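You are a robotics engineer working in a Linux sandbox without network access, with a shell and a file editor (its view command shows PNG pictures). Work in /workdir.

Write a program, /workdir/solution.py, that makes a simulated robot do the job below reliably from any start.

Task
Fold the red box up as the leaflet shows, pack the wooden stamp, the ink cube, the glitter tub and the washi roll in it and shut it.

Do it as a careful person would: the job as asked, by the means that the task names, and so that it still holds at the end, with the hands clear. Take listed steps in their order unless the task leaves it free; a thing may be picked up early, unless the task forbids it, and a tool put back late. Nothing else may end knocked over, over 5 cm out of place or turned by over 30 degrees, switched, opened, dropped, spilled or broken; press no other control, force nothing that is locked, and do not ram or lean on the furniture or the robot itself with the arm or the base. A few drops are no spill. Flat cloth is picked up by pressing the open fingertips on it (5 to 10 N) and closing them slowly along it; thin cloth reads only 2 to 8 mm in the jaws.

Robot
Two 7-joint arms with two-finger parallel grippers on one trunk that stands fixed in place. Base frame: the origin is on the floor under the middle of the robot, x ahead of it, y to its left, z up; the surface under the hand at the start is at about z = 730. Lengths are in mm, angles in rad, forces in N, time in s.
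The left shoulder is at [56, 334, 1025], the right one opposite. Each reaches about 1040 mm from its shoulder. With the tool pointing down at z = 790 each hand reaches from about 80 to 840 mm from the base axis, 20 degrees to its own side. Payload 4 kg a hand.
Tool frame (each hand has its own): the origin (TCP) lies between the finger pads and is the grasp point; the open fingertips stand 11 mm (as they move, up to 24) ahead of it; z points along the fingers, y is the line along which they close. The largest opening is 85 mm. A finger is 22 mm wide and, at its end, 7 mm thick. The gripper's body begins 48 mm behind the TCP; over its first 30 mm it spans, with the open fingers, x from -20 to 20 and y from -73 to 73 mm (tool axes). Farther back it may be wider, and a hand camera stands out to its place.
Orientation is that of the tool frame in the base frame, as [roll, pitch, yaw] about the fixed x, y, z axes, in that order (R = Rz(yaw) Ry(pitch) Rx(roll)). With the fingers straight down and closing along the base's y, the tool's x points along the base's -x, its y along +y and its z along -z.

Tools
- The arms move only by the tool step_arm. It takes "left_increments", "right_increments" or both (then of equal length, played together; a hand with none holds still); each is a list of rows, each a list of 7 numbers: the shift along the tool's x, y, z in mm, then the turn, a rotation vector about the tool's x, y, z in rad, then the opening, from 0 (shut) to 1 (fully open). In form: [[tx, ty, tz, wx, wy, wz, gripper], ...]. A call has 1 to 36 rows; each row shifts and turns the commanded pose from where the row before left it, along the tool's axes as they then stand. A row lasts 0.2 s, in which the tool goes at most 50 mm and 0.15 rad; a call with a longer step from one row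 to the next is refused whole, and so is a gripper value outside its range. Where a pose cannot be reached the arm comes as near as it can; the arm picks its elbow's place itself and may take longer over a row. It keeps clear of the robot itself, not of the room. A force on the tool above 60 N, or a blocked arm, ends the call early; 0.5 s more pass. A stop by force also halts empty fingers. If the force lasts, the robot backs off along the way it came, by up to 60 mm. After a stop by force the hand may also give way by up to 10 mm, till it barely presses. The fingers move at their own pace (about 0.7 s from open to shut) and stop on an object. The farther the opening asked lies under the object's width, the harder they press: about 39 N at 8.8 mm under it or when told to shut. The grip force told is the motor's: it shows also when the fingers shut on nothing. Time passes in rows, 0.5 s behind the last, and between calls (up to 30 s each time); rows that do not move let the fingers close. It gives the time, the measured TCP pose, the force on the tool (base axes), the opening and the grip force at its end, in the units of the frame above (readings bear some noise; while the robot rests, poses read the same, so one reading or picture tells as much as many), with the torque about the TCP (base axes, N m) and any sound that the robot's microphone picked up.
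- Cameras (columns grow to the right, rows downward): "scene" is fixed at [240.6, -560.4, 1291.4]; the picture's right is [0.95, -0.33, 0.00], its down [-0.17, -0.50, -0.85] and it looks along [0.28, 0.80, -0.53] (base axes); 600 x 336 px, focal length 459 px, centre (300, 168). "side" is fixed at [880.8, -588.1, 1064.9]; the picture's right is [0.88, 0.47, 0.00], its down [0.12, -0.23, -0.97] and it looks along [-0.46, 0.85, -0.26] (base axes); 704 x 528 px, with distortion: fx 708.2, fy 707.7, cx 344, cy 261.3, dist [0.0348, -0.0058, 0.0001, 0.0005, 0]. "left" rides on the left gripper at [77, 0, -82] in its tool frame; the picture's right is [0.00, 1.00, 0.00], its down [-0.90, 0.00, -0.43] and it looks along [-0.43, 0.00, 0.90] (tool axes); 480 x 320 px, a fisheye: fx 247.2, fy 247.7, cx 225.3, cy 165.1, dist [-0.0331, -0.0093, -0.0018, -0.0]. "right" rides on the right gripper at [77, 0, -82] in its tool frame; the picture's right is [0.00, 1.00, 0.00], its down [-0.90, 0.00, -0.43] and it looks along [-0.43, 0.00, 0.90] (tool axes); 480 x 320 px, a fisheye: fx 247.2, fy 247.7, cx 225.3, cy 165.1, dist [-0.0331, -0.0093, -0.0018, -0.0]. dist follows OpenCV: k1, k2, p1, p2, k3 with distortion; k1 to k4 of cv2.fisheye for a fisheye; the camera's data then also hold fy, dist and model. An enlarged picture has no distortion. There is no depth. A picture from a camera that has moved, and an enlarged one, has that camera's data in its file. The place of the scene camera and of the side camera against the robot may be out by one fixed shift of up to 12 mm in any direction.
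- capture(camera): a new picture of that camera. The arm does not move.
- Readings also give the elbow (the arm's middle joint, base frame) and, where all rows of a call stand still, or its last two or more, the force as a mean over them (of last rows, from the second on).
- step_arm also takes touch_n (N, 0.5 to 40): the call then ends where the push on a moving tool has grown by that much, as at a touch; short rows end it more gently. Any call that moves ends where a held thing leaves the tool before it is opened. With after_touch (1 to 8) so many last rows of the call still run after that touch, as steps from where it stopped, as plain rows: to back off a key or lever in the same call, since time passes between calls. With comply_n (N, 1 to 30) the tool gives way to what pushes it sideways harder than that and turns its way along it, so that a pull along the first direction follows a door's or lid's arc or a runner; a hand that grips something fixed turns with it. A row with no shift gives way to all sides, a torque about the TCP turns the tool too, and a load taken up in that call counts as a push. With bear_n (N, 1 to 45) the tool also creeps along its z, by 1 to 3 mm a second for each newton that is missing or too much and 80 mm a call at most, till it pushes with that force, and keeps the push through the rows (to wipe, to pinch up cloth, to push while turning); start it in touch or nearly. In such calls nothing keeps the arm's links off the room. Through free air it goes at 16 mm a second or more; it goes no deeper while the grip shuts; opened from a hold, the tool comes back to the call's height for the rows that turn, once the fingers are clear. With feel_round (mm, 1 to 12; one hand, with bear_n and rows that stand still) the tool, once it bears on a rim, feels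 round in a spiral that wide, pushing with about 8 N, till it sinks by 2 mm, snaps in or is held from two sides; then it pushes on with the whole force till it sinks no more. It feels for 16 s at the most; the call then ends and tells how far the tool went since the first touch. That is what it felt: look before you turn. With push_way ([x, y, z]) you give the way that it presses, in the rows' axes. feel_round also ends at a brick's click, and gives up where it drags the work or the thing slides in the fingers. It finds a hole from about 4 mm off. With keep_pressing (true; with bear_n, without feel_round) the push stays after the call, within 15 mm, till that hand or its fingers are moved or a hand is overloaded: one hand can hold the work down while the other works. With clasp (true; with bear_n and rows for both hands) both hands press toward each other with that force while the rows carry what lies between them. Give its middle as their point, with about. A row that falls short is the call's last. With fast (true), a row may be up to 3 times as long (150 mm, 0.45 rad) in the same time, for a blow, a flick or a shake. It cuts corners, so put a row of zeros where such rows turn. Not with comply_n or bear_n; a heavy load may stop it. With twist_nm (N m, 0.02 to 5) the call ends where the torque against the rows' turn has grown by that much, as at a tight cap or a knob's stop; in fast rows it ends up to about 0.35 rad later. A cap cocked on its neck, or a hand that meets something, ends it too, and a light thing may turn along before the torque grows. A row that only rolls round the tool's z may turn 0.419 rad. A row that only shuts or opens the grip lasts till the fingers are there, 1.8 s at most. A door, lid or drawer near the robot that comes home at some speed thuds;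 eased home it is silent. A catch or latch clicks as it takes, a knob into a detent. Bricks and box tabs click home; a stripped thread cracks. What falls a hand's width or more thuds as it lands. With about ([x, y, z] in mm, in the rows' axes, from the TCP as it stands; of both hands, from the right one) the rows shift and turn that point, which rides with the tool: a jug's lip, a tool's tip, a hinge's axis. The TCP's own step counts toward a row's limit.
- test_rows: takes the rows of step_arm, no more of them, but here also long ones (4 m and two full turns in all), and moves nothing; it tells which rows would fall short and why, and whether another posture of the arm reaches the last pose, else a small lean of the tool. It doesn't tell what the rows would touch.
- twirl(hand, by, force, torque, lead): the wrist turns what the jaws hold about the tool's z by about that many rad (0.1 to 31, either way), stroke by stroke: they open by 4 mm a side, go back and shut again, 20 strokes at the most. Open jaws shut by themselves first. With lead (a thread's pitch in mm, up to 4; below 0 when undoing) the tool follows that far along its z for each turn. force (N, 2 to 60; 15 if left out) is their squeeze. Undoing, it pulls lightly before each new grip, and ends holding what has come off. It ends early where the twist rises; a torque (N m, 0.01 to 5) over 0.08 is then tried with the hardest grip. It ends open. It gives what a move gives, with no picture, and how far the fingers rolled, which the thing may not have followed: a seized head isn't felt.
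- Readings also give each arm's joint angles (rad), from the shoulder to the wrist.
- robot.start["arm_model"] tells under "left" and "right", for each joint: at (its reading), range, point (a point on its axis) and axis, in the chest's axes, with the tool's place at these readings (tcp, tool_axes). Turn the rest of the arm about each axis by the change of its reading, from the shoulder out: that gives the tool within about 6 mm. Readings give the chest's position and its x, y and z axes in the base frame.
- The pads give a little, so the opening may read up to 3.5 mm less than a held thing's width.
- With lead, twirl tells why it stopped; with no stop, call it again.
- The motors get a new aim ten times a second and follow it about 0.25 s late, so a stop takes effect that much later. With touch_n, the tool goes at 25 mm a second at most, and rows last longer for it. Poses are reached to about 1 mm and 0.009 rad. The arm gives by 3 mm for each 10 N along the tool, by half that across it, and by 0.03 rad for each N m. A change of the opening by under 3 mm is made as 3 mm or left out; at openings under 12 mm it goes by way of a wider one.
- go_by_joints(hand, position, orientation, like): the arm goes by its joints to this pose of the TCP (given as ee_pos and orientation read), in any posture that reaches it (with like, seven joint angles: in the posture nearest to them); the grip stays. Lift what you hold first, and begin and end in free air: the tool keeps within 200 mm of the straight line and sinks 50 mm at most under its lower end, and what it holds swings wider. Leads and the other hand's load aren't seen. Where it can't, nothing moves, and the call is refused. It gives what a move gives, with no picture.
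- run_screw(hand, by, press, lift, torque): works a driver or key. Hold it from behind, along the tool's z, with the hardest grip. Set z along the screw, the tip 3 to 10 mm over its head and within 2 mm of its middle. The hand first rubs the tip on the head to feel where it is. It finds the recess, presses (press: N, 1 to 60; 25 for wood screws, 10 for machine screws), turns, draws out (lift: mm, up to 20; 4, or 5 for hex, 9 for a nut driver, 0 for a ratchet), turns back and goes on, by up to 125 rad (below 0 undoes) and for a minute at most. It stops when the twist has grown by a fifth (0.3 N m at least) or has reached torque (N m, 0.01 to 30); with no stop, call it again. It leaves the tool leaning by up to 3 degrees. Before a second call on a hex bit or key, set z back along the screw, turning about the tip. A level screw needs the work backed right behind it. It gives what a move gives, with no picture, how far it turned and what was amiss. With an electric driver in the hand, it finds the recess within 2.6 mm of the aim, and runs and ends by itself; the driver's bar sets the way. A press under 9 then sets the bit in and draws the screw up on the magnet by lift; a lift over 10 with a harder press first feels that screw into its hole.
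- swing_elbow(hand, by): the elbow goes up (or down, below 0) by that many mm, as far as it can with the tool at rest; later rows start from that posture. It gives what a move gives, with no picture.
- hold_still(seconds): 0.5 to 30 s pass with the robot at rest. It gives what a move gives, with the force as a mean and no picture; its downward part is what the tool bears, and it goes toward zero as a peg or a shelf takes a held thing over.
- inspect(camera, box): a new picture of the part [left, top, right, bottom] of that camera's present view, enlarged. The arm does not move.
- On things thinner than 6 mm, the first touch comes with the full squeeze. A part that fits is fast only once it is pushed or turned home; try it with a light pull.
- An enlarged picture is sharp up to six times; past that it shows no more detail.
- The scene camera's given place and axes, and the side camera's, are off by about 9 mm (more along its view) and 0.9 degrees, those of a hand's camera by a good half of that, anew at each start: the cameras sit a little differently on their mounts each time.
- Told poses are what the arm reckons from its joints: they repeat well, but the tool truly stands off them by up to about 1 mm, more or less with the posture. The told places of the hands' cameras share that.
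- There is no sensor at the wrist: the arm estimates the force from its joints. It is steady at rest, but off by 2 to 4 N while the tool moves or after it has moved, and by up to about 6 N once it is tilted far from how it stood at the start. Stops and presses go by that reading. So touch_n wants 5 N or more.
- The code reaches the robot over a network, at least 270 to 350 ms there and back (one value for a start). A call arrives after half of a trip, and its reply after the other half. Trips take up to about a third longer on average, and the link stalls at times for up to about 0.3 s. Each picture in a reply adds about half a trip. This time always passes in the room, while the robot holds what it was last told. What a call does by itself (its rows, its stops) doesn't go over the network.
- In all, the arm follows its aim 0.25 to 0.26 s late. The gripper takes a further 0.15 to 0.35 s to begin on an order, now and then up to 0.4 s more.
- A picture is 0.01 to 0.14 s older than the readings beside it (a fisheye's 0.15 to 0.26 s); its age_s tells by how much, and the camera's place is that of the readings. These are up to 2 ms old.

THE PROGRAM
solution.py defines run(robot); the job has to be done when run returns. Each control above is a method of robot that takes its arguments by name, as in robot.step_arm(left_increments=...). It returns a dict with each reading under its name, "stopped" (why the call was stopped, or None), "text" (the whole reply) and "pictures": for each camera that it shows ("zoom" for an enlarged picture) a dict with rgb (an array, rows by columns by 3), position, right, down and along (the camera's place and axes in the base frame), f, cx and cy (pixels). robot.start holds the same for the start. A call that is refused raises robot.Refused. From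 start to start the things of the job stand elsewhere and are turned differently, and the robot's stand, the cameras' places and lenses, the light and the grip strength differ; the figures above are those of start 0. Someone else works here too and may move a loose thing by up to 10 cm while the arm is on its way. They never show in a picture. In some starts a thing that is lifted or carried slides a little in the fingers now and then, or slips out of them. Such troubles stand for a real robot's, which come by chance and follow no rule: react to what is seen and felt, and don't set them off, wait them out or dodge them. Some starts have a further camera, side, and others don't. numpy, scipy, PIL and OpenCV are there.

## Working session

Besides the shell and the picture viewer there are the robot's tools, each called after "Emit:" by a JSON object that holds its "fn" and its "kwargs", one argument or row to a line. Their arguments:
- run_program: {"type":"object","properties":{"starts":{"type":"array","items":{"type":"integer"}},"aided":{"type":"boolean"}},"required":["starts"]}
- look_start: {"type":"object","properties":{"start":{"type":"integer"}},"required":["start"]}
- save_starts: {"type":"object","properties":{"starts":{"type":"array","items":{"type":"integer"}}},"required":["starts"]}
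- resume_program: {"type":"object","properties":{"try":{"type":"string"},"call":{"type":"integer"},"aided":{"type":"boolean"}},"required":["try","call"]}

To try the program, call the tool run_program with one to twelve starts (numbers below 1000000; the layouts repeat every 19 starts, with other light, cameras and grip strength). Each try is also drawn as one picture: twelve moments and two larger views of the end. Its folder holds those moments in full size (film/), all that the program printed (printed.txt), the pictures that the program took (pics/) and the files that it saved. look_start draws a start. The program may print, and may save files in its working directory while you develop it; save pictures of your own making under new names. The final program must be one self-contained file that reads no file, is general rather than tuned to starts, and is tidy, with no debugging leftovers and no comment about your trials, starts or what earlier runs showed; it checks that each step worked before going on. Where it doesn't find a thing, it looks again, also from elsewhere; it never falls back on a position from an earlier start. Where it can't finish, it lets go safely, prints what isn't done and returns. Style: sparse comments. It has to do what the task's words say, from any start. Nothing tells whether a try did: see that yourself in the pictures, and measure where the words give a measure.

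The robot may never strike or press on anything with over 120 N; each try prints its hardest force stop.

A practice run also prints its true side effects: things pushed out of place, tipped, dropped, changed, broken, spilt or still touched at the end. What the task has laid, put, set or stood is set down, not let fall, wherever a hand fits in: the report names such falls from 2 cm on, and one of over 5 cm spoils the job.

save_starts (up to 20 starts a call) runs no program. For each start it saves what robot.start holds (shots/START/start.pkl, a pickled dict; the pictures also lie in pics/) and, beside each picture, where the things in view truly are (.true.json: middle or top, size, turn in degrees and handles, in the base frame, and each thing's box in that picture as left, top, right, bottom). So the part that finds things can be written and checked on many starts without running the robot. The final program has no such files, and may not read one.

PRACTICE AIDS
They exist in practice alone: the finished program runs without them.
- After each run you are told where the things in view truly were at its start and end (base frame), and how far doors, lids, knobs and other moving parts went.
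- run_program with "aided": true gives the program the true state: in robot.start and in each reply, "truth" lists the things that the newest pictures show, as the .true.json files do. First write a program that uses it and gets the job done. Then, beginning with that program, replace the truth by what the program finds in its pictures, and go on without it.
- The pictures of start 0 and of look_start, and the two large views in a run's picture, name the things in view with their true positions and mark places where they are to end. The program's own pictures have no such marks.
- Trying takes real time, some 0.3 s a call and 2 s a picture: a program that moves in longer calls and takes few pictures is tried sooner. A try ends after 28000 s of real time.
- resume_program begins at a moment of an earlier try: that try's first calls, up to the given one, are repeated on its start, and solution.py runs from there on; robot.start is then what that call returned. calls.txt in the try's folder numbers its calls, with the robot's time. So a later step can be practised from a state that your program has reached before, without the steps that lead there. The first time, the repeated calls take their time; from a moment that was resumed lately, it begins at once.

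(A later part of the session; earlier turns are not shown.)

```bash
cd /workdir && cat src/b_eyes.py
```

```text
# ---------------------------------------------------------------- the box as a model

# Parent and corners of each panel in the flat blank, counter-clockwise from its hinge.
OUTLINES = {
    'floor': (None, [(81.5, 71.5), (-81.5, 71.5), (-81.5, -71.5), (81.5, -71.5)]),
    'front wall': ('floor', [(83, -71.5), (-83, -71.5), (-83, -119.5), (83, -119.5)]),
    'wall top': ('front wall', [(79, -119.5), (-79, -119.5), (-79, -126.5), (79, -126.5)]),
    'inner wall': ('wall top', [(78.7, -126.5), (-78.7, -126.5), (-75.7, -171.8), (75.7, -171.8)]),
    'tab': ('inner wall', [(61, -171.8), (28, -171.8), (28, -174.5), (61, -174.5)]),
    'back wall': ('floor', [(-81, 71.5), (81, 71.5), (81, 119.5), (-81, 119.5)]),
    'lid': ('back wall', [(-77.5, 119.5), (77.5, 119.5), (77.5, 253.5), (-77.5, 253.5)]),
    'flap': ('lid', [(-72, 253.5), (72, 253.5), (61, 292), (-61, 292)]),
    'side': ('floor', [(81.5, 68), (81.5, -68), (129.7, -68), (129.7, 68)]),
    'front ear': ('side', [(127.8, -68), (85, -68), (85, -127.5), (117, -127.5), (127.8, -107)]),
    'back ear': ('side', [(85, 68), (127.8, 68), (127.8, 105), (117, 124), (85, 124)]),
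    'wing': ('lid', [(77.5, 246), (77.5, 123.5), (100, 139), (117.2, 168), (117.2, 230.7)]),
}
PAIRED = ('tab', 'side', 'front ear', 'back ear', 'wing')
TRAY = ('side', 'front ear', 'front wall', 'wall top', 'inner wall')


class Slab:
    """A convex plate in its own xy plane."""

    def __init__(self, corners, thickness):
        self.corners = np.c_[corners, np.zeros(len(corners))]
        self.sides = np.roll(self.corners, -1, 0) - self.corners
        outward = np.cross(self.sides, UP) / np.linalg.norm(self.sides, axis=1)[:, None]
        self.normals = np.r_[[UP, -UP], outward]
        self.limits = np.r_[[thickness / 2] * 2, (outward * self.corners).sum(1)]

    def hit(self, place, eye, rays):
        """Where the rays enter it (inf if they miss), and whether through a face."""
        normals = self.normals @ place[0].T
        slope = rays @ normals.T + 1e-12
        t = (self.limits - normals @ (eye - place[1])) / slope
        entries = np.where(slope < 0, t, -np.inf)
        entry = entries.max(1)
        inside = (entry > 0) & (entry < np.where(slope > 0, t, np.inf).min(1))
        return np.where(inside, entry, np.inf), entries.argmax(1) < 2


PANELS = {(name, s): Slab(corners if s >= 0 else np.roll(corners[::-1], 2, 0) * [-1, 1], CARD)
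          for name, (_, corners) in OUTLINES.items() for s in ((1, -1) if name in PAIRED else (0,))}


def parent_of(key):
    name = OUTLINES[key[0]][0]
    return name, key[1] * (name in PAIRED)


def panel_places(box, folds):
    """Rotation and shift of every panel, from the flat blank to the room."""
    places = {(None, 0): (box.axes, box.at(0, 0, CARD / 2))}
    for key, slab in PANELS.items():
        turn, shift = places[parent_of(key)]
        fold = cv2.Rodrigues(unit(slab.sides[0]) * np.radians(folds[key]))[0]
        places[key] = turn @ fold, shift + turn @ (slab.corners[0] - fold @ slab.corners[0])
    return [places[key] for key in PANELS]


def placed(places, index, local):
    turns, shifts = (np.array(part)[OWNER[index]] for part in zip(*places))
    return np.einsum('nij,nj->ni', turns, local) + shifts


def rim_points():
    """Points on the panels' edges: panel, point, direction, and whether the edge is cut there."""
    found = [(k, corner + t * side, unit(side))
             for k, slab in enumerate(PANELS.values()) for corner, side in zip(slab.corners, slab.sides)
             for n in [int(np.linalg.norm(side) / 5)] for t in (np.arange(n) + 1) / (n + 1)]
    owner, points, ways = map(np.array, zip(*found))
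    cut = np.ones(len(points), bool)
    for slab in PANELS.values():
        start, line = slab.corners[0], slab.sides[0]
        t = np.clip((points - start) @ line / (line @ line), 0, 1)
        cut &= np.linalg.norm(points - start - t[:, None] * line, axis=1) > 1
    return owner, points, ways, cut


OWNER, RIM, RIM_WAY, CUT = rim_points()


# ---------------------------------------------------------------- pictures

def hand_slabs(tcp, turn, opening):
    """Generous outlines of a hand, which hides what lies behind it."""
    k, tip = opening / 2, tip_ahead(opening) + 3
    place = turn.as_matrix()[:, [1, 2, 0]], tcp
    finger = np.array([(k - 4, tip), (k - 4, -50), (k + 26, -50), (k + 17, tip)])
    link = np.array([(k, tip - 38), (0, -80), (78, -80), (k + 42, tip - 42)])
    parts = [(p, 30) for p in (finger, link)] + [(p[::-1] * [-1, 1], 30) for p in (finger, link)]
    parts += [([(-55, -55), (-55, -330), (55, -330), (55, -55)], 90)]
    return [(Slab(*part), place) for part in parts]


class View:
    """A hand camera's picture; the mount is the camera's shift and turn from its told place."""

    def __init__(self, picture, hand, reply):
        self.hand, self.lens = hand, picture
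        self.rgb = np.float32(picture['rgb'])
        self.axes = np.c_[picture['right'], picture['down'], picture['along']]
        self.red = self.rgb[..., 0] - 1.25 * self.rgb[..., 1]
        self.blinds = []
        for h in HANDS:
            self.blinds += hand_slabs(vec(reply[h + '_ee_pos']), Rot.from_euler('xyz', reply[h + '_orientation']),
                                      np.clip(reply[h + '_grip_width'], 0, 85))[:4 if h == hand else 5]

    def eye(self, mount):
        return self.lens['position'] + self.axes @ mount[:3]

    def project(self, points, mount):
        lens = self.lens
        p = (points - self.eye(mount)) @ self.axes @ cv2.Rodrigues(np.radians(mount[3:]))[0]
        r = np.hypot(p[..., 0], p[..., 1]) + 1e-9
        angle = np.minimum(np.arctan2(r, p[..., 2]), 1.4)
        scale = angle * np.polyval([*lens['dist'][::-1], 1], angle ** 2) / r
        return p[..., :2] * scale[..., None] * [lens['f'], lens['fy']] + [lens['cx'], lens['cy']]

    def shows(self, pixels, margin=5):
        return (((pixels > margin) & (pixels < vec(self.rgb.shape[1::-1]) - margin)).all(-1)
                & (np.linalg.norm(pixels - [self.lens['cx'], self.lens['cy']], axis=-1) < self.lens['f'] - margin))

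    def hidden(self, points, mount):
        eye = self.eye(mount)
        return np.any([slab.hit(place, eye, points - eye)[0] < 1 for slab, place in self.blinds], axis=0)

    @staticmethod
    def sample(image, pixels):
        return cv2.remap(image, np.float32(pixels - 0.5), None, cv2.INTER_LINEAR, borderMode=cv2.BORDER_REPLICATE)

    def level(self, image, mount, xs, ys, height):
        """The image as seen on a level grid, and where it is seen at all."""
        points = np.stack(np.broadcast_arrays(xs[:, None], ys, TABLE + height), -1)
        pixels = self.project(points, mount)
        seen = self.shows(pixels, 2)
        seen[seen] = ~self.hidden(points[seen], mount)
        return self.sample(image, pixels), seen

    def rim_in_sight(self, box, folds, mount):
        """The rim points at which a red face should end in this picture, on the side facing the camera."""
        eye, places = self.eye(mount), panel_places(box, folds)
        facing = np.sign([(eye - shift) @ turn[:, 2] for turn, shift in places])
        local = RIM + UP * CARD / 2 * facing[OWNER, None]
        points = placed(places, ..., local)
        ways, rays = placed(places, ..., local + RIM_WAY) - points, points - eye
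        out = np.cross(ways, rays) * -np.sign(local[:, 2:])
        out *= (np.linalg.norm(rays, axis=1) / np.linalg.norm(out, axis=1) / self.lens['f'])[:, None]

        def first_hit(offset):
            t, face = zip(*[slab.hit(place, eye, rays + out * offset) for slab, place in zip(PANELS.values(), places)])
            nearest = np.argmin(t, 0)
            return np.where(np.isinf(np.min(t, 0)), -1, nearest), np.choose(nearest, face)
        (inner, on_face), (outer, past_face) = first_hit(-3), first_hit(2)
        clear = (outer < 0) & (first_hit(4)[0] < 0)
        pixels = self.project(points, mount)
        along = self.project(points + ways, mount) - pixels
        across = along[:, ::-1] * [1, -1] / np.linalg.norm(along, axis=1)[:, None]
        across *= np.sign(((self.project(points + out, mount) - pixels) * across).sum(1))[:, None]
        good = ((inner == OWNER) & on_face & (clear | CUT & (outer == OWNER) & ~past_face)
                & self.shows(pixels) & ~self.hidden(points, mount))
        return np.flatnonzero(good), local[good], pixels[good], across[good]

    def edges(self, pixels, across, reach):
        """How far along each normal the red ends, and whether it does within reach."""
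        steps = np.arange(-reach - 3, reach + 3.1, 0.5)
        line = pixels[:, None] + steps[:, None] * across[:, None]
        beside = (across[:, ::-1] * [1, -1])[:, None]
        red, light = (np.mean([self.sample(image, line + k * beside) for k in (-1.5, 0, 1.5)], axis=0)
                      for image in (self.red, self.rgb[..., 0]))
        share = red / (light + 8)
        before, after = slice(None, -8), slice(8, None)
        fall = red[:, 2:-6] - red[:, 6:-2]
        drop = fall / (red[:, before] + 10).clip(10)
        peak = (fall[:, 1:-1] >= fall[:, :-2]) & (fall[:, 1:-1] > fall[:, 2:])
        fits = ((share[:, before] > 0.33) & (share[:, after] < 0.65 * share[:, before]) & (drop > 0.25))[:, 1:-1]
        middle = steps[5:-5]
        best = np.where(peak & fits, abs(middle), np.inf).argmin(1)
        rows = np.arange(len(pixels))
        a, b, c = (fall[rows, best + k] for k in range(3))
        return middle[best] + 0.25 * (a - c) / np.minimum(a - 2 * b + c, -1e-6), (peak & fits)[rows, best]


class Fit:
    """The box's place, its folds and the cameras' mounts, fitted to the red edges in some views."""

    def __init__(self, views, box, folds, mounts, loose, calibrating=False):
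        self.views = views
        prior = np.r_[box.x, box.y, box.yaw, [folds[key] for key in PANELS], mounts['left'], mounts['right']]
        sigma = np.r_[vec(10, 10, 3) * (10 if calibrating else 1), [loose.get(key, 0) for key in PANELS],
                      np.tile([5, 5, 5, 0.5, 0.5, 0.5], 2) * calibrating]
        state, free = prior.copy(), np.flatnonzero(sigma)
        for reach in (14, 10, 6, 4, 3, 3) if calibrating else (14, 8, 4, 3):
            self.match(state, reach)
            for _ in range(3):
                miss = self.misses(state)
                slopes = np.array([self.misses(state + 0.05 * np.eye(len(state))[i]) - miss for i in free]) / 0.05
                weighted = slopes / (1 + (miss / (reach / 5)) ** 2) ** 2 / 2
                state[free] -= np.linalg.solve(weighted @ slopes.T + np.diag(sigma[free] ** -2.0),
                                               weighted @ miss + (state - prior)[free] / sigma[free] ** 2)
        self.box, self.folds, self.mounts = self.unpack(state)
        self.found = np.concatenate([m[0] for m in self.matches])[abs(self.misses(state)) < 1.5]
        self.support = len(self.found) / (len(self.sought) + 10)
        self.merit = 2 * len(self.found) - len(self.sought)

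    @staticmethod
    def unpack(state):
        return Frame(*state[:3]), dict(zip(PANELS, state[3:])), dict(zip(HANDS, state[-12:].reshape(2, 6)))

    def match(self, state, reach):
        box, folds, mounts = self.unpack(state)
        self.matches, sought = [], []
        for view in self.views:
            index, local, pixels, across = view.rim_in_sight(box, folds, mounts[view.hand])
            shift, ok = view.edges(pixels, across, reach) if len(index) else (np.zeros(0), np.zeros(0, bool))
            self.matches.append((index[ok], local[ok], (pixels + shift[:, None] * across)[ok], across[ok]))
            sought.append(index)
        self.sought = np.concatenate(sought)

    def misses(self, state):
        box, folds, mounts = self.unpack(state)
        places = panel_places(box, folds)
        return np.concatenate([
            ((view.project(placed(places, index, local), mounts[view.hand]) - target) * across).sum(1)
            for view, (index, local, target, across) in zip(self.views, self.matches)])


def box_guesses(views, mounts, folds):
    """The places where the box's footprint covers the most red."""
    xs, ys = np.arange(0.0, 900, 5), np.arange(-700.0, 700, 5)
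    evidence = np.zeros((len(xs), len(ys)), np.float32)
    for view in views:
        share, seen = view.level(view.red / (view.rgb[..., 0] + 8), mounts[view.hand], xs, ys, CARD)
        evidence += seen * np.sign(share - 0.3)
    best = []
    for yaw in range(0, 360, 4):
        footprint = np.zeros((121, 121), np.float32)
        for slab, (turn, shift) in zip(PANELS.values(), panel_places(Frame(0, 0, yaw), folds)):
            cv2.fillConvexPoly(footprint, np.int32(((slab.corners @ turn.T + shift)[:, 1::-1] / 5 + 60) * 16), 1, shift=4)
        score = cv2.filter2D(evidence.clip(-1, 1), -1, footprint, borderType=cv2.BORDER_CONSTANT)
        i, j = np.unravel_index(score.argmax(), score.shape)
        best.append((score[i, j], xs[i], ys[j], yaw))
    peaks = [b for k, b in enumerate(best) if b == max(best[(k + d) % len(best)] for d in range(-3, 4))]
    return [Frame(*peak[1:]) for peak in sorted(peaks)[-3:]]


# ---------------------------------------------------------------- the four things

KINDS = {'wooden stamp': (36, 46, 21), 'ink cube': (34, 34, 19), 'glitter tub': (40, 40, 22), 'washi roll': (42, 42, 20)}
STAMP, INK, TUB, WASHI = KINDS
ROUND = (TUB, WASHI)


def ramp(x, low, high):
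    return np.clip((x - low) / (high - low), 0, 1)


def outline(name, place):
    angles = np.arange(0, 360, 15)
    ring = np.c_[cos(angles), sin(angles), 0 * angles]
    if name not in ROUND:
        ring /= abs(ring).max(1, keepdims=True)
    return place.origin + ring * KINDS[name] / 2 @ place.axes.T


def hues(rgb):
    """Log ratios of red and of blue to green, log brightness, and whether the red is clipped."""
    rgb = cv2.GaussianBlur(rgb, (0, 0), 0.7)
    log = np.log(rgb + 6)
    return np.dstack([log[..., 0] - log[..., 1], log[..., 2] - log[..., 1], log.mean(-1), ramp(rgb[..., 0], 243, 251)])


def likeness(hue):
    """How much each pixel looks like each thing, like bare table or card, and like that thing's mark.

    The hues are relative to the table's. The marks are dark print; for the stamp, a top lost in glare.
    """
    u, v, light, clipped = np.moveaxis(hue, -1, 0)
    yellow = ramp(-v - 0.8 * u, 0.13, 0.25)
    u = u + clipped * np.maximum(0, np.minimum(-0.9 * v, 0.14) - u)
    pale, card = ramp(v + 0.5 * u, 0.09, 0.16), ramp(u, 0.4, 0.55)
    dark = ramp(cv2.dilate(light, np.ones((13, 13))) - light, 0.2, 0.5)
    wood = ramp(u - 0.5 * v, 0.07, 0.14) * (1 - pale) * (1 - card) * ramp(v + 0.8 * u, -0.3, -0.15)
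    maps = {STAMP: (wood, clipped * (1 - wood)),
            INK: (pale * (1 - card) * ramp(light - cv2.GaussianBlur(light, (0, 0), 25), -0.7, -0.4), dark),
            TUB: (yellow * ramp(u, -0.3, -0.15), dark),
            WASHI: (ramp(-u, 0.2, 0.4), dark)}
    ground = np.maximum(np.maximum(card, clipped), ramp(np.hypot(u, v), 0.2, 0.12))
    return {name: np.float32(np.dstack([own, ground, mark])) for name, (own, mark) in maps.items()}


def stencil(name, yaw, eye):
    """Masks, in mm cells about the middle of the thing's top, of its colour, its surroundings and its marks."""
    def fill(points):
        hull = cv2.convexHull(np.int32((points[:, ::-1] + 50) * 16))
        return cv2.fillConvexPoly(np.zeros((101, 101), np.float32), hull, 1, shift=4)
    top = outline(name, Frame(0, 0, yaw))[:, :2] * (0.73 if name == TUB else 1)
    depth = {TUB: 0, INK: 12}.get(name, KINDS[name][2])
    mask = fill(np.r_[top, top + (eye[:2] - top) * depth / (eye[2] + depth)])
    around = (cv2.blur(mask, (21, 21)) > 1e-4) & (cv2.blur(mask, (7, 7)) < 1e-4)
    radius = np.hypot(*np.ogrid[-50:51, -50:51])
    low, high = {TUB: (16, 20), INK: (0, 7)}.get(name, (0, 0))
    marks = fill(top) if name == STAMP else np.float32((radius >= low) & (radius < high))
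    return mask * (radius >= (14 if name == WASHI else 0)), around, marks


def sight(view, mount, look, name, spot):
    """Fits the thing's outline near the spot; returns how well it fits, and its place."""
    reach, height = 32 if name == STAMP else 18, KINDS[name][2]
    steps = np.arange(-50.0 - reach, 51 + reach)
    patch, seen = view.level(look, mount, spot[0] + steps, spot[1] + steps, height)
    own, ground, marked = np.moveaxis(patch * seen[..., None], -1, 0).copy()
    eye, fits = view.eye(mount) - vec(*spot, TABLE + height), []
    for yaw in [0] if name in ROUND else range(0, 180 if name == STAMP else 90, 3):
        mask, _, marks = stencil(name, yaw, eye)
        scores = (cv2.matchTemplate(own - np.float32(0.45 * seen), mask, cv2.TM_CCORR)
                  + 0.5 * cv2.matchTemplate(marked, marks, cv2.TM_CCORR))
        fits.append((scores.max(), yaw, np.unravel_index(scores.argmax(), scores.shape)))
    _, yaw, (i, j) = max(fits)
    mask, around, marks = stencil(name, yaw, eye)
    own, ground, marked, seen = (layer[i:i + 101, j:j + 101] for layer in (own, ground, marked, seen))
    around &= seen
    if around.sum() < 300:
        return 0, None
    score = own[mask > 0].mean()
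    if name == STAMP:
        score += (marked * marks).sum() / mask.sum() * own[mask > marks].sum() / ((mask > marks).sum() + 60)
    elif marks.any():
        score *= 0.6 + 0.6 * marked[marks > 0].mean()
    score *= (1 - own[around].mean()) * (0.5 + 0.5 * ground[around].mean())
    return score, Frame(spot[0] + i - reach, spot[1] + j - reach, yaw)


class Eyes:
    def __init__(self, rig):
        self.rig = rig
        self.mounts = {h: np.zeros(6) for h in HANDS}
        self.table_hue = {h: vec(0.16, -0.28, 0, 0) for h in HANDS}

    def snap(self, hand):
        return View(self.rig.robot.capture(camera=hand)['pictures'][hand], hand, self.rig.reply)

    def box(self, views, place, shapes, loose, calibrating=False):
        """The best fit of any of the shapes, near the place or else anywhere; None if there is no good one."""
        def best(starts):
            return max((Fit(views, *start, self.mounts, loose, calibrating) for start in starts), key=lambda f: f.merit)
        starts = [(place, folds) for folds in shapes if place]
        fit = best(starts) if starts else None
        if not fit or fit.support < 0.72:
            fit = best(starts + [(guess, folds) for folds in shapes for guess in box_guesses(views, self.mounts, folds)])
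        if fit.support < 0.55 or len(fit.found) < 60:
            return None
        self.mounts = fit.mounts
        return fit

    def looks(self, view):
        hue = hues(view.rgb)
        table, seen = view.level(hue, self.mounts[view.hand], np.arange(330.0, 690, 8), np.arange(-480.0, 400, 8), 0)
        table = table[seen & (table[..., 0] < 0.5) & (table[..., 1] < -0.1) & (table[..., 3] == 0)]
        if len(table) > 300:
            self.table_hue[view.hand][:2] = np.median(table[:, :2], axis=0)
        return likeness(np.float32(hue - self.table_hue[view.hand]))

    def sightings(self, view, names):
        """Yields name, score, place and how steeply it is seen, for whatever looks like one of the things."""
        xs, ys = np.arange(260.0, 745, 3), np.arange(-620.0, 540, 3)
        mount, looks = self.mounts[view.hand], self.looks(view)
        eye = view.eye(mount)
        flat, seen = view.level(np.dstack([look[..., 0] for look in looks.values()]), mount, xs, ys, 15)
        flat *= (seen & (np.hypot(xs[:, None] - eye[0], ys - eye[1]) < 1.3 * (eye[2] - TABLE)))[..., None]
        blobs = cv2.GaussianBlur(flat, (0, 0), 3.5) - cv2.GaussianBlur(flat, (0, 0), 10)
        for name in names:
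            blob = blobs[..., list(KINDS).index(name)].copy()
            for _ in range(3):
                i, j = np.unravel_index(blob.argmax(), blob.shape)
                if blob[i, j] < 0.15:
                    break
                cv2.circle(blob, (int(j), int(i)), 12, 0, -1)
                score, place = sight(view, mount, looks[name], name, (xs[i], ys[j]))
                if score:
                    yield name, score, place, unit(eye - place.origin)[2]

    def things(self, views, expected, names, doubt):
        """The best sighting of each thing; a poorer one will do where the thing is expected."""
        rated = {}
        for view in views:
            for name, score, place, steepness in self.sightings(view, names):
                score += 0.18 * (name in expected and np.linalg.norm(place.origin - expected[name].origin) < 20)
                if score > doubt and score * steepness > rated.get(name, [0])[0]:
                    rated[name] = score * steepness, place
        return {name: place for name, (_, place) in rated.items()}
```

```bash
cd /workdir && sed -n 1,370p src/c_job.py
```

```text
# ---------------------------------------------------------------- the job

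FRONT, BACK = HANDS
AWAY, TOWARD, ACROSS = (-1, 0), (1, 0), (0, -1)
POSTURES = {
    'far': [0.03, 0.67, -0.75, 1.5, 0.47, 1.17, -0.85],
    'near': [0.06, 0.49, -0.7, 1.75, 0.36, 1.03, 2.25],
    'fork': [0.05, 0.7, 0.3, 1.98, -1.13, 1.12, 1.06],
    'lid': [0.6, 0.6, 0.7, 1.75, -0.7, 1.0, 0.2],
    'middle': [0.4, 0.65, 0.1, 1.7, -0.3, 0.9, 0.1],
    'brace': [0.3, 0.7, 0.0, 1.7, -0.3, 0.9, -1.6],
}
CAMERA = {FRONT: AWAY, BACK: TOWARD}
FINGER_ROOM = [(155, 0), (-155, 0), (140, 215), (-140, 215), (-45, -220), (-45, -270), (0, 330)]
FOOTPRINT = [(-3, 130, 124), (-140, 83, 35), (195, 115, 48), (200, 76, 91)]
SLOTS = [(33, 32, 90), (-33, 32, 90), (33, -27, 90), (-33, -27, 90)]
SLOTS += sorted(itertools.product(range(-55, 56, 5), range(-40, 48, 5), (90, 0)), key=lambda s: -np.hypot(*s[:2]))
# Twist of the wrists, shift to the left, height, and the least score at which a thing counts as seen.
LOOKOUTS = [(30, 0, 260, 0.58), (200, 0, 260, 0.58), (30, -150, 210, 0.52), (200, -150, 210, 0.5),
            (110, 60, 210, 0.45), (290, -80, 210, 0.42)]
FLOOR, FRONT_WALL, WALL_TOP, INNER_WALL, BACK_WALL, LID, FLAP = (key for key in PANELS if key[1] == 0)


def drag_path(start, goal, direct):
    """Poses of the blank, turned about its middle on the way, or at a pivot nearer to the robot."""
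    a, b = start.at(0, 55, 0), goal.at(0, 55, 0)
    turn = wrap(goal.yaw - start.yaw)
    pivot = b - vec(min(60, abs(turn)), 0, 0)
    keys = [(a, 0), (b, 1)] if direct else [(a, 0), (pivot, 0), (pivot, 1), (b, 1)]
    path = [start]
    for (p, s), (q, t) in zip(keys, keys[1:]):
        n = int(np.linalg.norm(q - p) / 20 + abs(turn * (t - s)) / 6) + 1
        for k in np.arange(1, n + 1) / n:
            yaw = start.yaw + turn * (s + (t - s) * k)
            path.append(Frame(*(p + (q - p) * k - Frame(0, 0, yaw).way(0, 55, 0))[:2], yaw))
    return path


def drag_leg(path, hand, y, side, nearest):
    """Places and bearings of a hand that presses on the blank, as far along the path as it can go."""
    leg, first = [], path[0].at(0, y, 0)
    for before, frame in zip(path[:1] + path, path):
        turned, p = frame.yaw - path[0].yaw, frame.at(0, y, 0)
        # Friction turns the blank only about a point far from the fingers, and they slip as it does.
        if abs(turned) > 45 or np.linalg.norm(p - before.at(0, y, 0)) < 2.6 * abs(frame.yaw - before.yaw):
            break
        p, bearing = first + 1.06 * (p - first), path[0].yaw + side + 1.3 * turned
        camera = p + 100 * vec(cos(bearing), sin(bearing), 0)
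        if (not 310 < stretch(hand, p) < 685 or p[0] < nearest or camera[0] > 705 or camera[1] > 430
                or not 12 < twist_of(hand, p, bearing) < 330):
            break
        leg.append((p, bearing))
    return leg


def drag_plan(start, goal, nearest):
    """The whole path, and the hand and leg that go farthest along it."""
    for direct in (True, False) if abs(wrap(goal.yaw - start.yaw)) < 60 else (False,):
        path, plans = drag_path(start, goal, direct), []
        for hand, y, side in itertools.product(HANDS, (272, -147, 0), (90, -90, 70, 110, -70, -110)):
            leg = drag_leg(path, hand, y, side, nearest)
            plans.append((len(leg) - 0.5 * (y == 0) - 0.6 * (abs(side) != 90), -stretch(hand, start.at(0, y, 0)), hand, leg))
        hand, leg = max(plans, key=lambda plan: plan[:2])[2:]
        if len(leg) >= min(len(path), 5):
            break
    if len(leg) < 2:
        raise Trouble('the blank lies out of reach')
    return path, hand, leg


def gap_to_blank(frame, points):
    p = frame.local(points)[..., :2]
    return np.min([np.linalg.norm(np.maximum(abs(p - [0, y]) - half, 0), axis=-1) for y, *half in FOOTPRINT], axis=0)


def room(path, points):
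    """Distance of points from all that the blank sweeps and from where the fingers will work."""
    gaps = [gap_to_blank(frame, points) for frame in path] + [gap_to_blank(path[-1], points) - 14]
    gaps += [np.linalg.norm(path[-1].local(points)[..., :2] - spot, axis=-1) - 24 for spot in FINGER_ROOM]
    return np.min(gaps, axis=0)


class Job:
    def __init__(self, robot):
        self.rig = Rig(robot)
        self.eyes = Eyes(self.rig)
        self.box = self.bench = self.nearest = self.found_anew = None
        self.folds, self.locked = dict.fromkeys(PANELS, 0.0), set()
        self.things = {}

    # ------------------------------------------------------------ looking

    def look(self):
        return [self.eyes.snap(h) for h in HANDS]

    def locate(self, *changes):
        """Finds the box again, with whichever of the changes to its folds fits the pictures best."""
        rig, shapes = self.rig, [{**self.folds, **change} for change in changes or [{}]]
        loose = {key: 4 for key, angle in self.folds.items() if angle > 3 and key not in self.locked}
        loose.update({key: 10 for change in changes for key in change})
        free = {h: [pose] for h, pose in rig.goal.items() if pose[0][2] > TABLE + 55}
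        for lift in (0, 50, 110):
            rig.move({h: [(tip + UP * lift, turn, opening)] for h, [(tip, turn, opening)] in free.items() if lift})
            views = self.look()
            rig.move(free if lift else {})
            fit = self.eyes.box(views, self.box, shapes, loose)
            if fit:
                self.box, self.folds = fit.box, fit.folds
                return views
        raise Trouble('the box was not found again')

    def stays(self, key, angle):
        """Whether a creased panel has stayed near that angle."""
        self.locate(*({key: a} for a in (angle, angle - 20, 45, 25, 6)))
        return self.folds[key] > angle - 6.5

    def notice(self, views, names=KINDS, doubt=0.62):
        seen = self.eyes.things(views, self.things, names, doubt)
        self.things.update(seen)
        return set(seen)

    def rest(self, hand):
        tip = vec(380, SIDE[hand] * 330, TABLE + 260)
        if np.linalg.norm(self.rig.goal[hand][0] - tip) > 5:
            self.rig.rise(hand, 200)
            self.rig.station(hand, tip, 20)

    def survey(self, twist, shift, height):
        rig = self.rig
        for h in sorted(HANDS, key=lambda h: SIDE[h] * rig.goal[h][0][1]):
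            rig.rise(h, 200)
            rig.station(h, vec(530, 40 + SIDE[h] * 210 + shift, TABLE + height), twist)
        return self.look()

    def search(self, names):
        for *lookout, doubt in LOOKOUTS:
            if names:
                names = set(names) - self.notice(self.survey(*lookout), names, doubt)
        if names:
            raise Trouble('not found: the ' + ', the '.join(names))

    def find_all(self):
        views = self.look() + self.survey(*LOOKOUTS[0][:3])
        for *lookout, _ in LOOKOUTS[1:]:
            views += self.survey(*lookout)
            fit = self.eyes.box(views, None, [self.folds], {}, calibrating=True)
            if fit:
                break
        else:
            raise Trouble('the box was not found')
        self.box = fit.box
        self.bench = Frame(np.clip(self.box.x - 5, 460, 500), -45, 180)
        self.nearest = self.box.at(0, 55, 0)[0] - 110
        self.search(set(KINDS) - self.notice(views))

    # ------------------------------------------------------------ loose things

    def obstacles(self, name):
        """Points on whatever stands up from the table, but for the named thing."""
        rim = placed(panel_places(self.box, self.folds), ..., RIM)
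        others = [outline(n, place) + UP * 22 for n, place in self.things.items() if n != name]
        return np.vstack([rim[rim[:, 2] > TABLE + 10], *others])

    def grasp_for(self, name, hand, near=None):
        """Twist, lean and width of the grasp that is in reach and leaves the fingers most room."""
        thing, (a, b, _), points = self.things[name], KINDS[name], self.obstacles(name)
        if name in ROUND:
            choices = [(twist, a) for twist in range(15, 350, 15)]
        else:
            choices = [(twist_of(hand, thing.origin, thing.yaw + 90 * k), (b, a)[k % 2]) for k in range(4)]
        beyond, rated = max(0, stretch(hand, thing.origin) - 690), []
        for twist, width in choices:
            twist = np.clip(twist, 8, 348)
            bearing = heading(hand, thing.origin, twist)
            lean = np.clip(beyond / 6.2 / (cos(twist) + 1e-6), -18, 18) * (abs(cos(twist)) > 0.3)
            gap = clearance(thing.origin + UP * 8, upright(bearing, lean), width + 28, points)
            ahead = thing.x + max(50 * abs(sin(bearing)), 70 * cos(bearing))
            cost = (0.05 * abs(twist - 45) + abs(lean) + 5 * (beyond - 6.2 * lean * cos(twist))
                    + 3 * max(0, 12 - gap) + 20 * max(0, 3 - gap) + 0.7 * max(0, ahead - max(690, thing.x))
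                    + (0 if near is None else 2 * abs(twist - near)))
            rated.append((cost, twist, lean, width))
        return min(rated)[1:]

    def pick(self, name, hand):
        """Returns the wrist's twist and lean with the thing lifted, or None."""
        rig = self.rig
        self.rest(HANDS[hand == 'left'])
        rig.rise(hand, 200)
        twist, lean, width = self.grasp_for(name, hand)
        spot, seen = self.things[name].origin, {self.found_anew}
        start = spot + (vec(56, SIDE[hand] * 334, TABLE) - spot) * max(0, 1 - 600 / stretch(hand, spot))
        rig.station(hand, start + UP * 200, twist)

        def above(height):
            place = self.things[name].origin
            turn = upright(heading(hand, place, twist), lean)
            return place + UP * 8 - turn.apply([0, 0, height]), turn, width + 28
        for height in (90, 40):
            rig.move({hand: [above(height)]})
            seen |= self.notice([self.eyes.snap(hand)], doubt=0.56)
            if np.linalg.norm(self.things[name].origin - spot) > 25:
                return None
            twist, lean, width = self.grasp_for(name, hand, twist)
        if name not in seen:
            return None
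        rig.move({hand: [above(30)]}, step=10)
        if rig.move({hand: [above(0)]}, step=5, touch_n=12):
            for opening in (width - 5, width - 13, 15):
                rig.go(hand, above(0)[0], opening=opening)
                rig.wait(0.5)
                rig.laden = rig.holds(hand)
                if rig.laden:
                    break
        self.note('gripped', name[:3], hand[0], twist, lean, width, rig.width(hand), rig.reply[hand + '_grip_force'])  #DEV
        if rig.laden and rig.by(hand, UP * 35, step=10):
            return twist, lean
        rig.laden = False
        rig.grip(hand, width + 28)
        return None

    def fetch(self, name, hand):
        """As pick; a thing that wasn't there to be taken is looked for."""
        held = self.pick(name, hand)
        self.found_anew = None if held else name
        if not held:
            self.search([name])
        return held

    def set_down(self, name, hand, spot, play):
        """Sets the thing down and sees it stand there; one that slipped out on the way is looked for."""
        rig = self.rig
        for force in (9, 20):
            if rig.holds(hand) and rig.tip(hand)[2] > spot[2] + 17:
                rig.go(hand, spot + UP * 6, step=5, touch_n=force)
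        self.note('down', rig.width(hand), rig.tip(hand) - spot)  #DEV
        rig.laden, arrived = False, rig.holds(hand)
        if arrived:
            rig.go(hand, rig.tip(hand), opening=min(85, rig.width(hand) + play))
            rig.wait(0.5)
            self.things[name] = Frame(*spot[:2], 0)
            rig.by(hand, rig.goal[hand][1].apply([0, 0, -25]), step=8)
            rig.by(hand, rig.goal[hand][1].apply([0, 0, -85]))
        if not (arrived and self.notice([self.eyes.snap(hand)], [name], 0.48)):
            rig.rise(hand, 200)
            rig.grip(hand, 85)
            self.search([name])

    def parking_for(self, name, path):
        thing = self.things[name].origin
        grid = np.stack(np.meshgrid(np.arange(self.bench.x - 70, 661, 15), np.arange(-520, 361, 15), TABLE), -1)
        grid = grid.reshape(-1, 3)
        for other, t in self.things.items():
            if other != name:
                grid = grid[np.linalg.norm(grid - t.origin, axis=1) > 85]
        options = [(np.linalg.norm(p - thing) + 3 * max(0, max(stretch(h, p), stretch(h, thing)) - 670), h, p)
                   for h in HANDS for p in grid[room(path, grid) > 50] if max(stretch(h, p) + 90, stretch(h, thing)) < 780]
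        # With no room on the left, the left hand puts it where the right hand can take it on.
        options += [(1000 + np.linalg.norm(p - self.box.at(0, 190, 0)), 'left', p)
                    for p in grid if max(stretch(h, p) for h in HANDS) < 660 < stretch('right', thing)]
        if not options:
            raise Trouble(f'there is no free place for the {name}')
        return min(options, key=lambda option: option[0])[1:]

    def in_the_way(self, path):
        return [n for n, t in self.things.items() if room(path, t.origin) < np.mean(KINDS[n][:2]) / 2 + 9]

    def clear_way(self):
        for _ in range(14):
            path = drag_plan(self.box, self.bench, self.nearest)[0]
            name = min(self.in_the_way(path), key=lambda n: self.things[n].y, default=None)
            if not name:
                return
            hand, spot = self.parking_for(name, path)
            self.note('park', name, hand, self.things[name].origin, spot)  #DEV
            held = self.fetch(name, hand)
            if held:
                twist, lean = held
                self.rig.carry(hand, [spot + UP * 43], (twist, np.clip(twist, 25, 335)), lean)
                self.set_down(name, hand, spot, 24)
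        raise Trouble('the table could not be cleared')

    def put_in(self, name, hand, twist, lean):
        rig, box, points = self.rig, self.box, self.obstacles(name)
        *slot, bearing = max(SLOTS, key=lambda s: min(1, clearance(
            box.at(*s[:2], 9), upright(box.yaw + s[2]), rig.width(hand) + 10, points, max(KINDS[name]) / 2)))

        def across():
            twists = [twist_of(hand, self.box.at(*slot, 0), self.box.yaw + bearing + a) for a in (0, 180)]
            return min(twists, key=lambda t: abs(t - twist))
        here, stops = box.local(rig.tip(hand)), []
        if here[1] > 80:
            side = 180 if here[0] > 100 else -180
            stops = [box.at(max(side, here[0], key=abs), here[1], 43), box.at(side, 40, 43)]
            here = vec(side, 40)
        stops += [box.at(*np.clip(here[:2], -135, 135), 72), box.at(*slot, 72)]
        if rig.carry(hand, stops, (twist, across()), lean):
            twist = across()
            self.locate()
            rig.carry(hand, [self.box.at(*slot, 72)], (twist, across()), lean)
        self.set_down(name, hand, self.box.at(*slot, CARD), 10)

    def pack(self):
        for _ in range(12):
            out = [n for n, t in self.things.items() if (abs(self.box.local(t.origin)[:2]) > [72, 62]).any()]
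            if not out:
                return
            name = min(out, key=lambda n: self.things[n].y)
            hand = min(HANDS, key=lambda h: stretch(h, self.things[name].origin))
            held = self.fetch(name, hand)
            if held:
                self.put_in(name, hand, *held)
            self.locate()
        raise Trouble('not packed: the ' + ', the '.join(out))

    # ------------------------------------------------------------ laying the blank

    def drag(self):
        rig = self.rig
        path, hand, leg = drag_plan(self.box, self.bench, self.nearest)
        self.rest(HANDS[hand == 'left'])
        rig.rise(hand, 200)
        spot, bearing = leg[0]
        rig.station(hand, spot + UP * 200, twist_of(hand, spot, bearing))
        rig.go(hand, spot + UP * 130, opening=85)
        seen = self.box
        self.notice(self.locate())
        if (np.linalg.norm(self.box.origin - seen.origin) > 8 or abs(wrap(self.box.yaw - seen.yaw)) > 2
                or self.in_the_way(path)):
            return
        end = path[len(leg) - 1]
        self.note('drag', hand[0], seen.local(spot)[1], wrap(bearing - seen.yaw), vec(end.x, end.y, end.yaw))  #DEV
        leg.append((leg[-1][0] + 4 * unit(leg[-1][0] - leg[-2][0]), leg[-1][1]))
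        rig.move({hand: [(spot + UP * z, upright(bearing), 85) for z in (40, 8)]}, step=20)
        rig.go(hand, spot - UP * 7, step=4)
        rig.move({hand: [(p - UP * 7, upright(b), 85) for p, b in leg]}, step=14)
        rig.ease(hand, 185)
        self.box = end
        self.locate()

    def lay_blank(self):
        for tries in range(20):
            self.clear_way()
            slack = 1 + tries / 10
            if (np.linalg.norm(self.box.origin - self.bench.origin) < 10 * slack
                    and abs(wrap(self.box.yaw - self.bench.yaw)) < 2.5 * slack):
                return
            self.drag()
        raise Trouble('the blank could not be laid straight')

    def calibrate(self):
        """Views of the flat blank from all sides tell how the cameras sit on their mounts."""
        rig, views = self.rig, []
        for twists in ((310, 310), (215, 195), (45, 45)):
            for h in sorted(HANDS, key=lambda h: SIDE[h] * (rig.goal[h][0][1] + 100)):
                rig.rise(h, 200)
                rig.station(h, self.box.at(0, 55 - SIDE[h] * 145, 200), twists[h == BACK])
            views += self.look()
        rig.swing(FRONT, self.box.at(-60, -100, 180), self.box.tool(AWAY), POSTURES['far'])
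        rig.swing(BACK, self.box.at(80, 120, 180), self.box.tool(TOWARD), POSTURES['near'])
        rig.move({FRONT: [(self.box.at(-60, -60, 120), self.box.tool(AWAY), 0)],
                  BACK: [(self.box.at(148, 100, 120), self.box.tool(TOWARD), 0)]})
        fit = self.eyes.box(views + self.look(), self.box, [self.folds], {}, calibrating=True)
        return fit and fit.support > 0.75

    def prepare(self):
        for _ in range(3):
            self.lay_blank()
            laid, calibrated = self.box, self.calibrate()
            self.notice(self.locate())
            if calibrated and np.linalg.norm(self.box.origin - laid.origin) < 20 and not self.in_the_way([self.box]):
```

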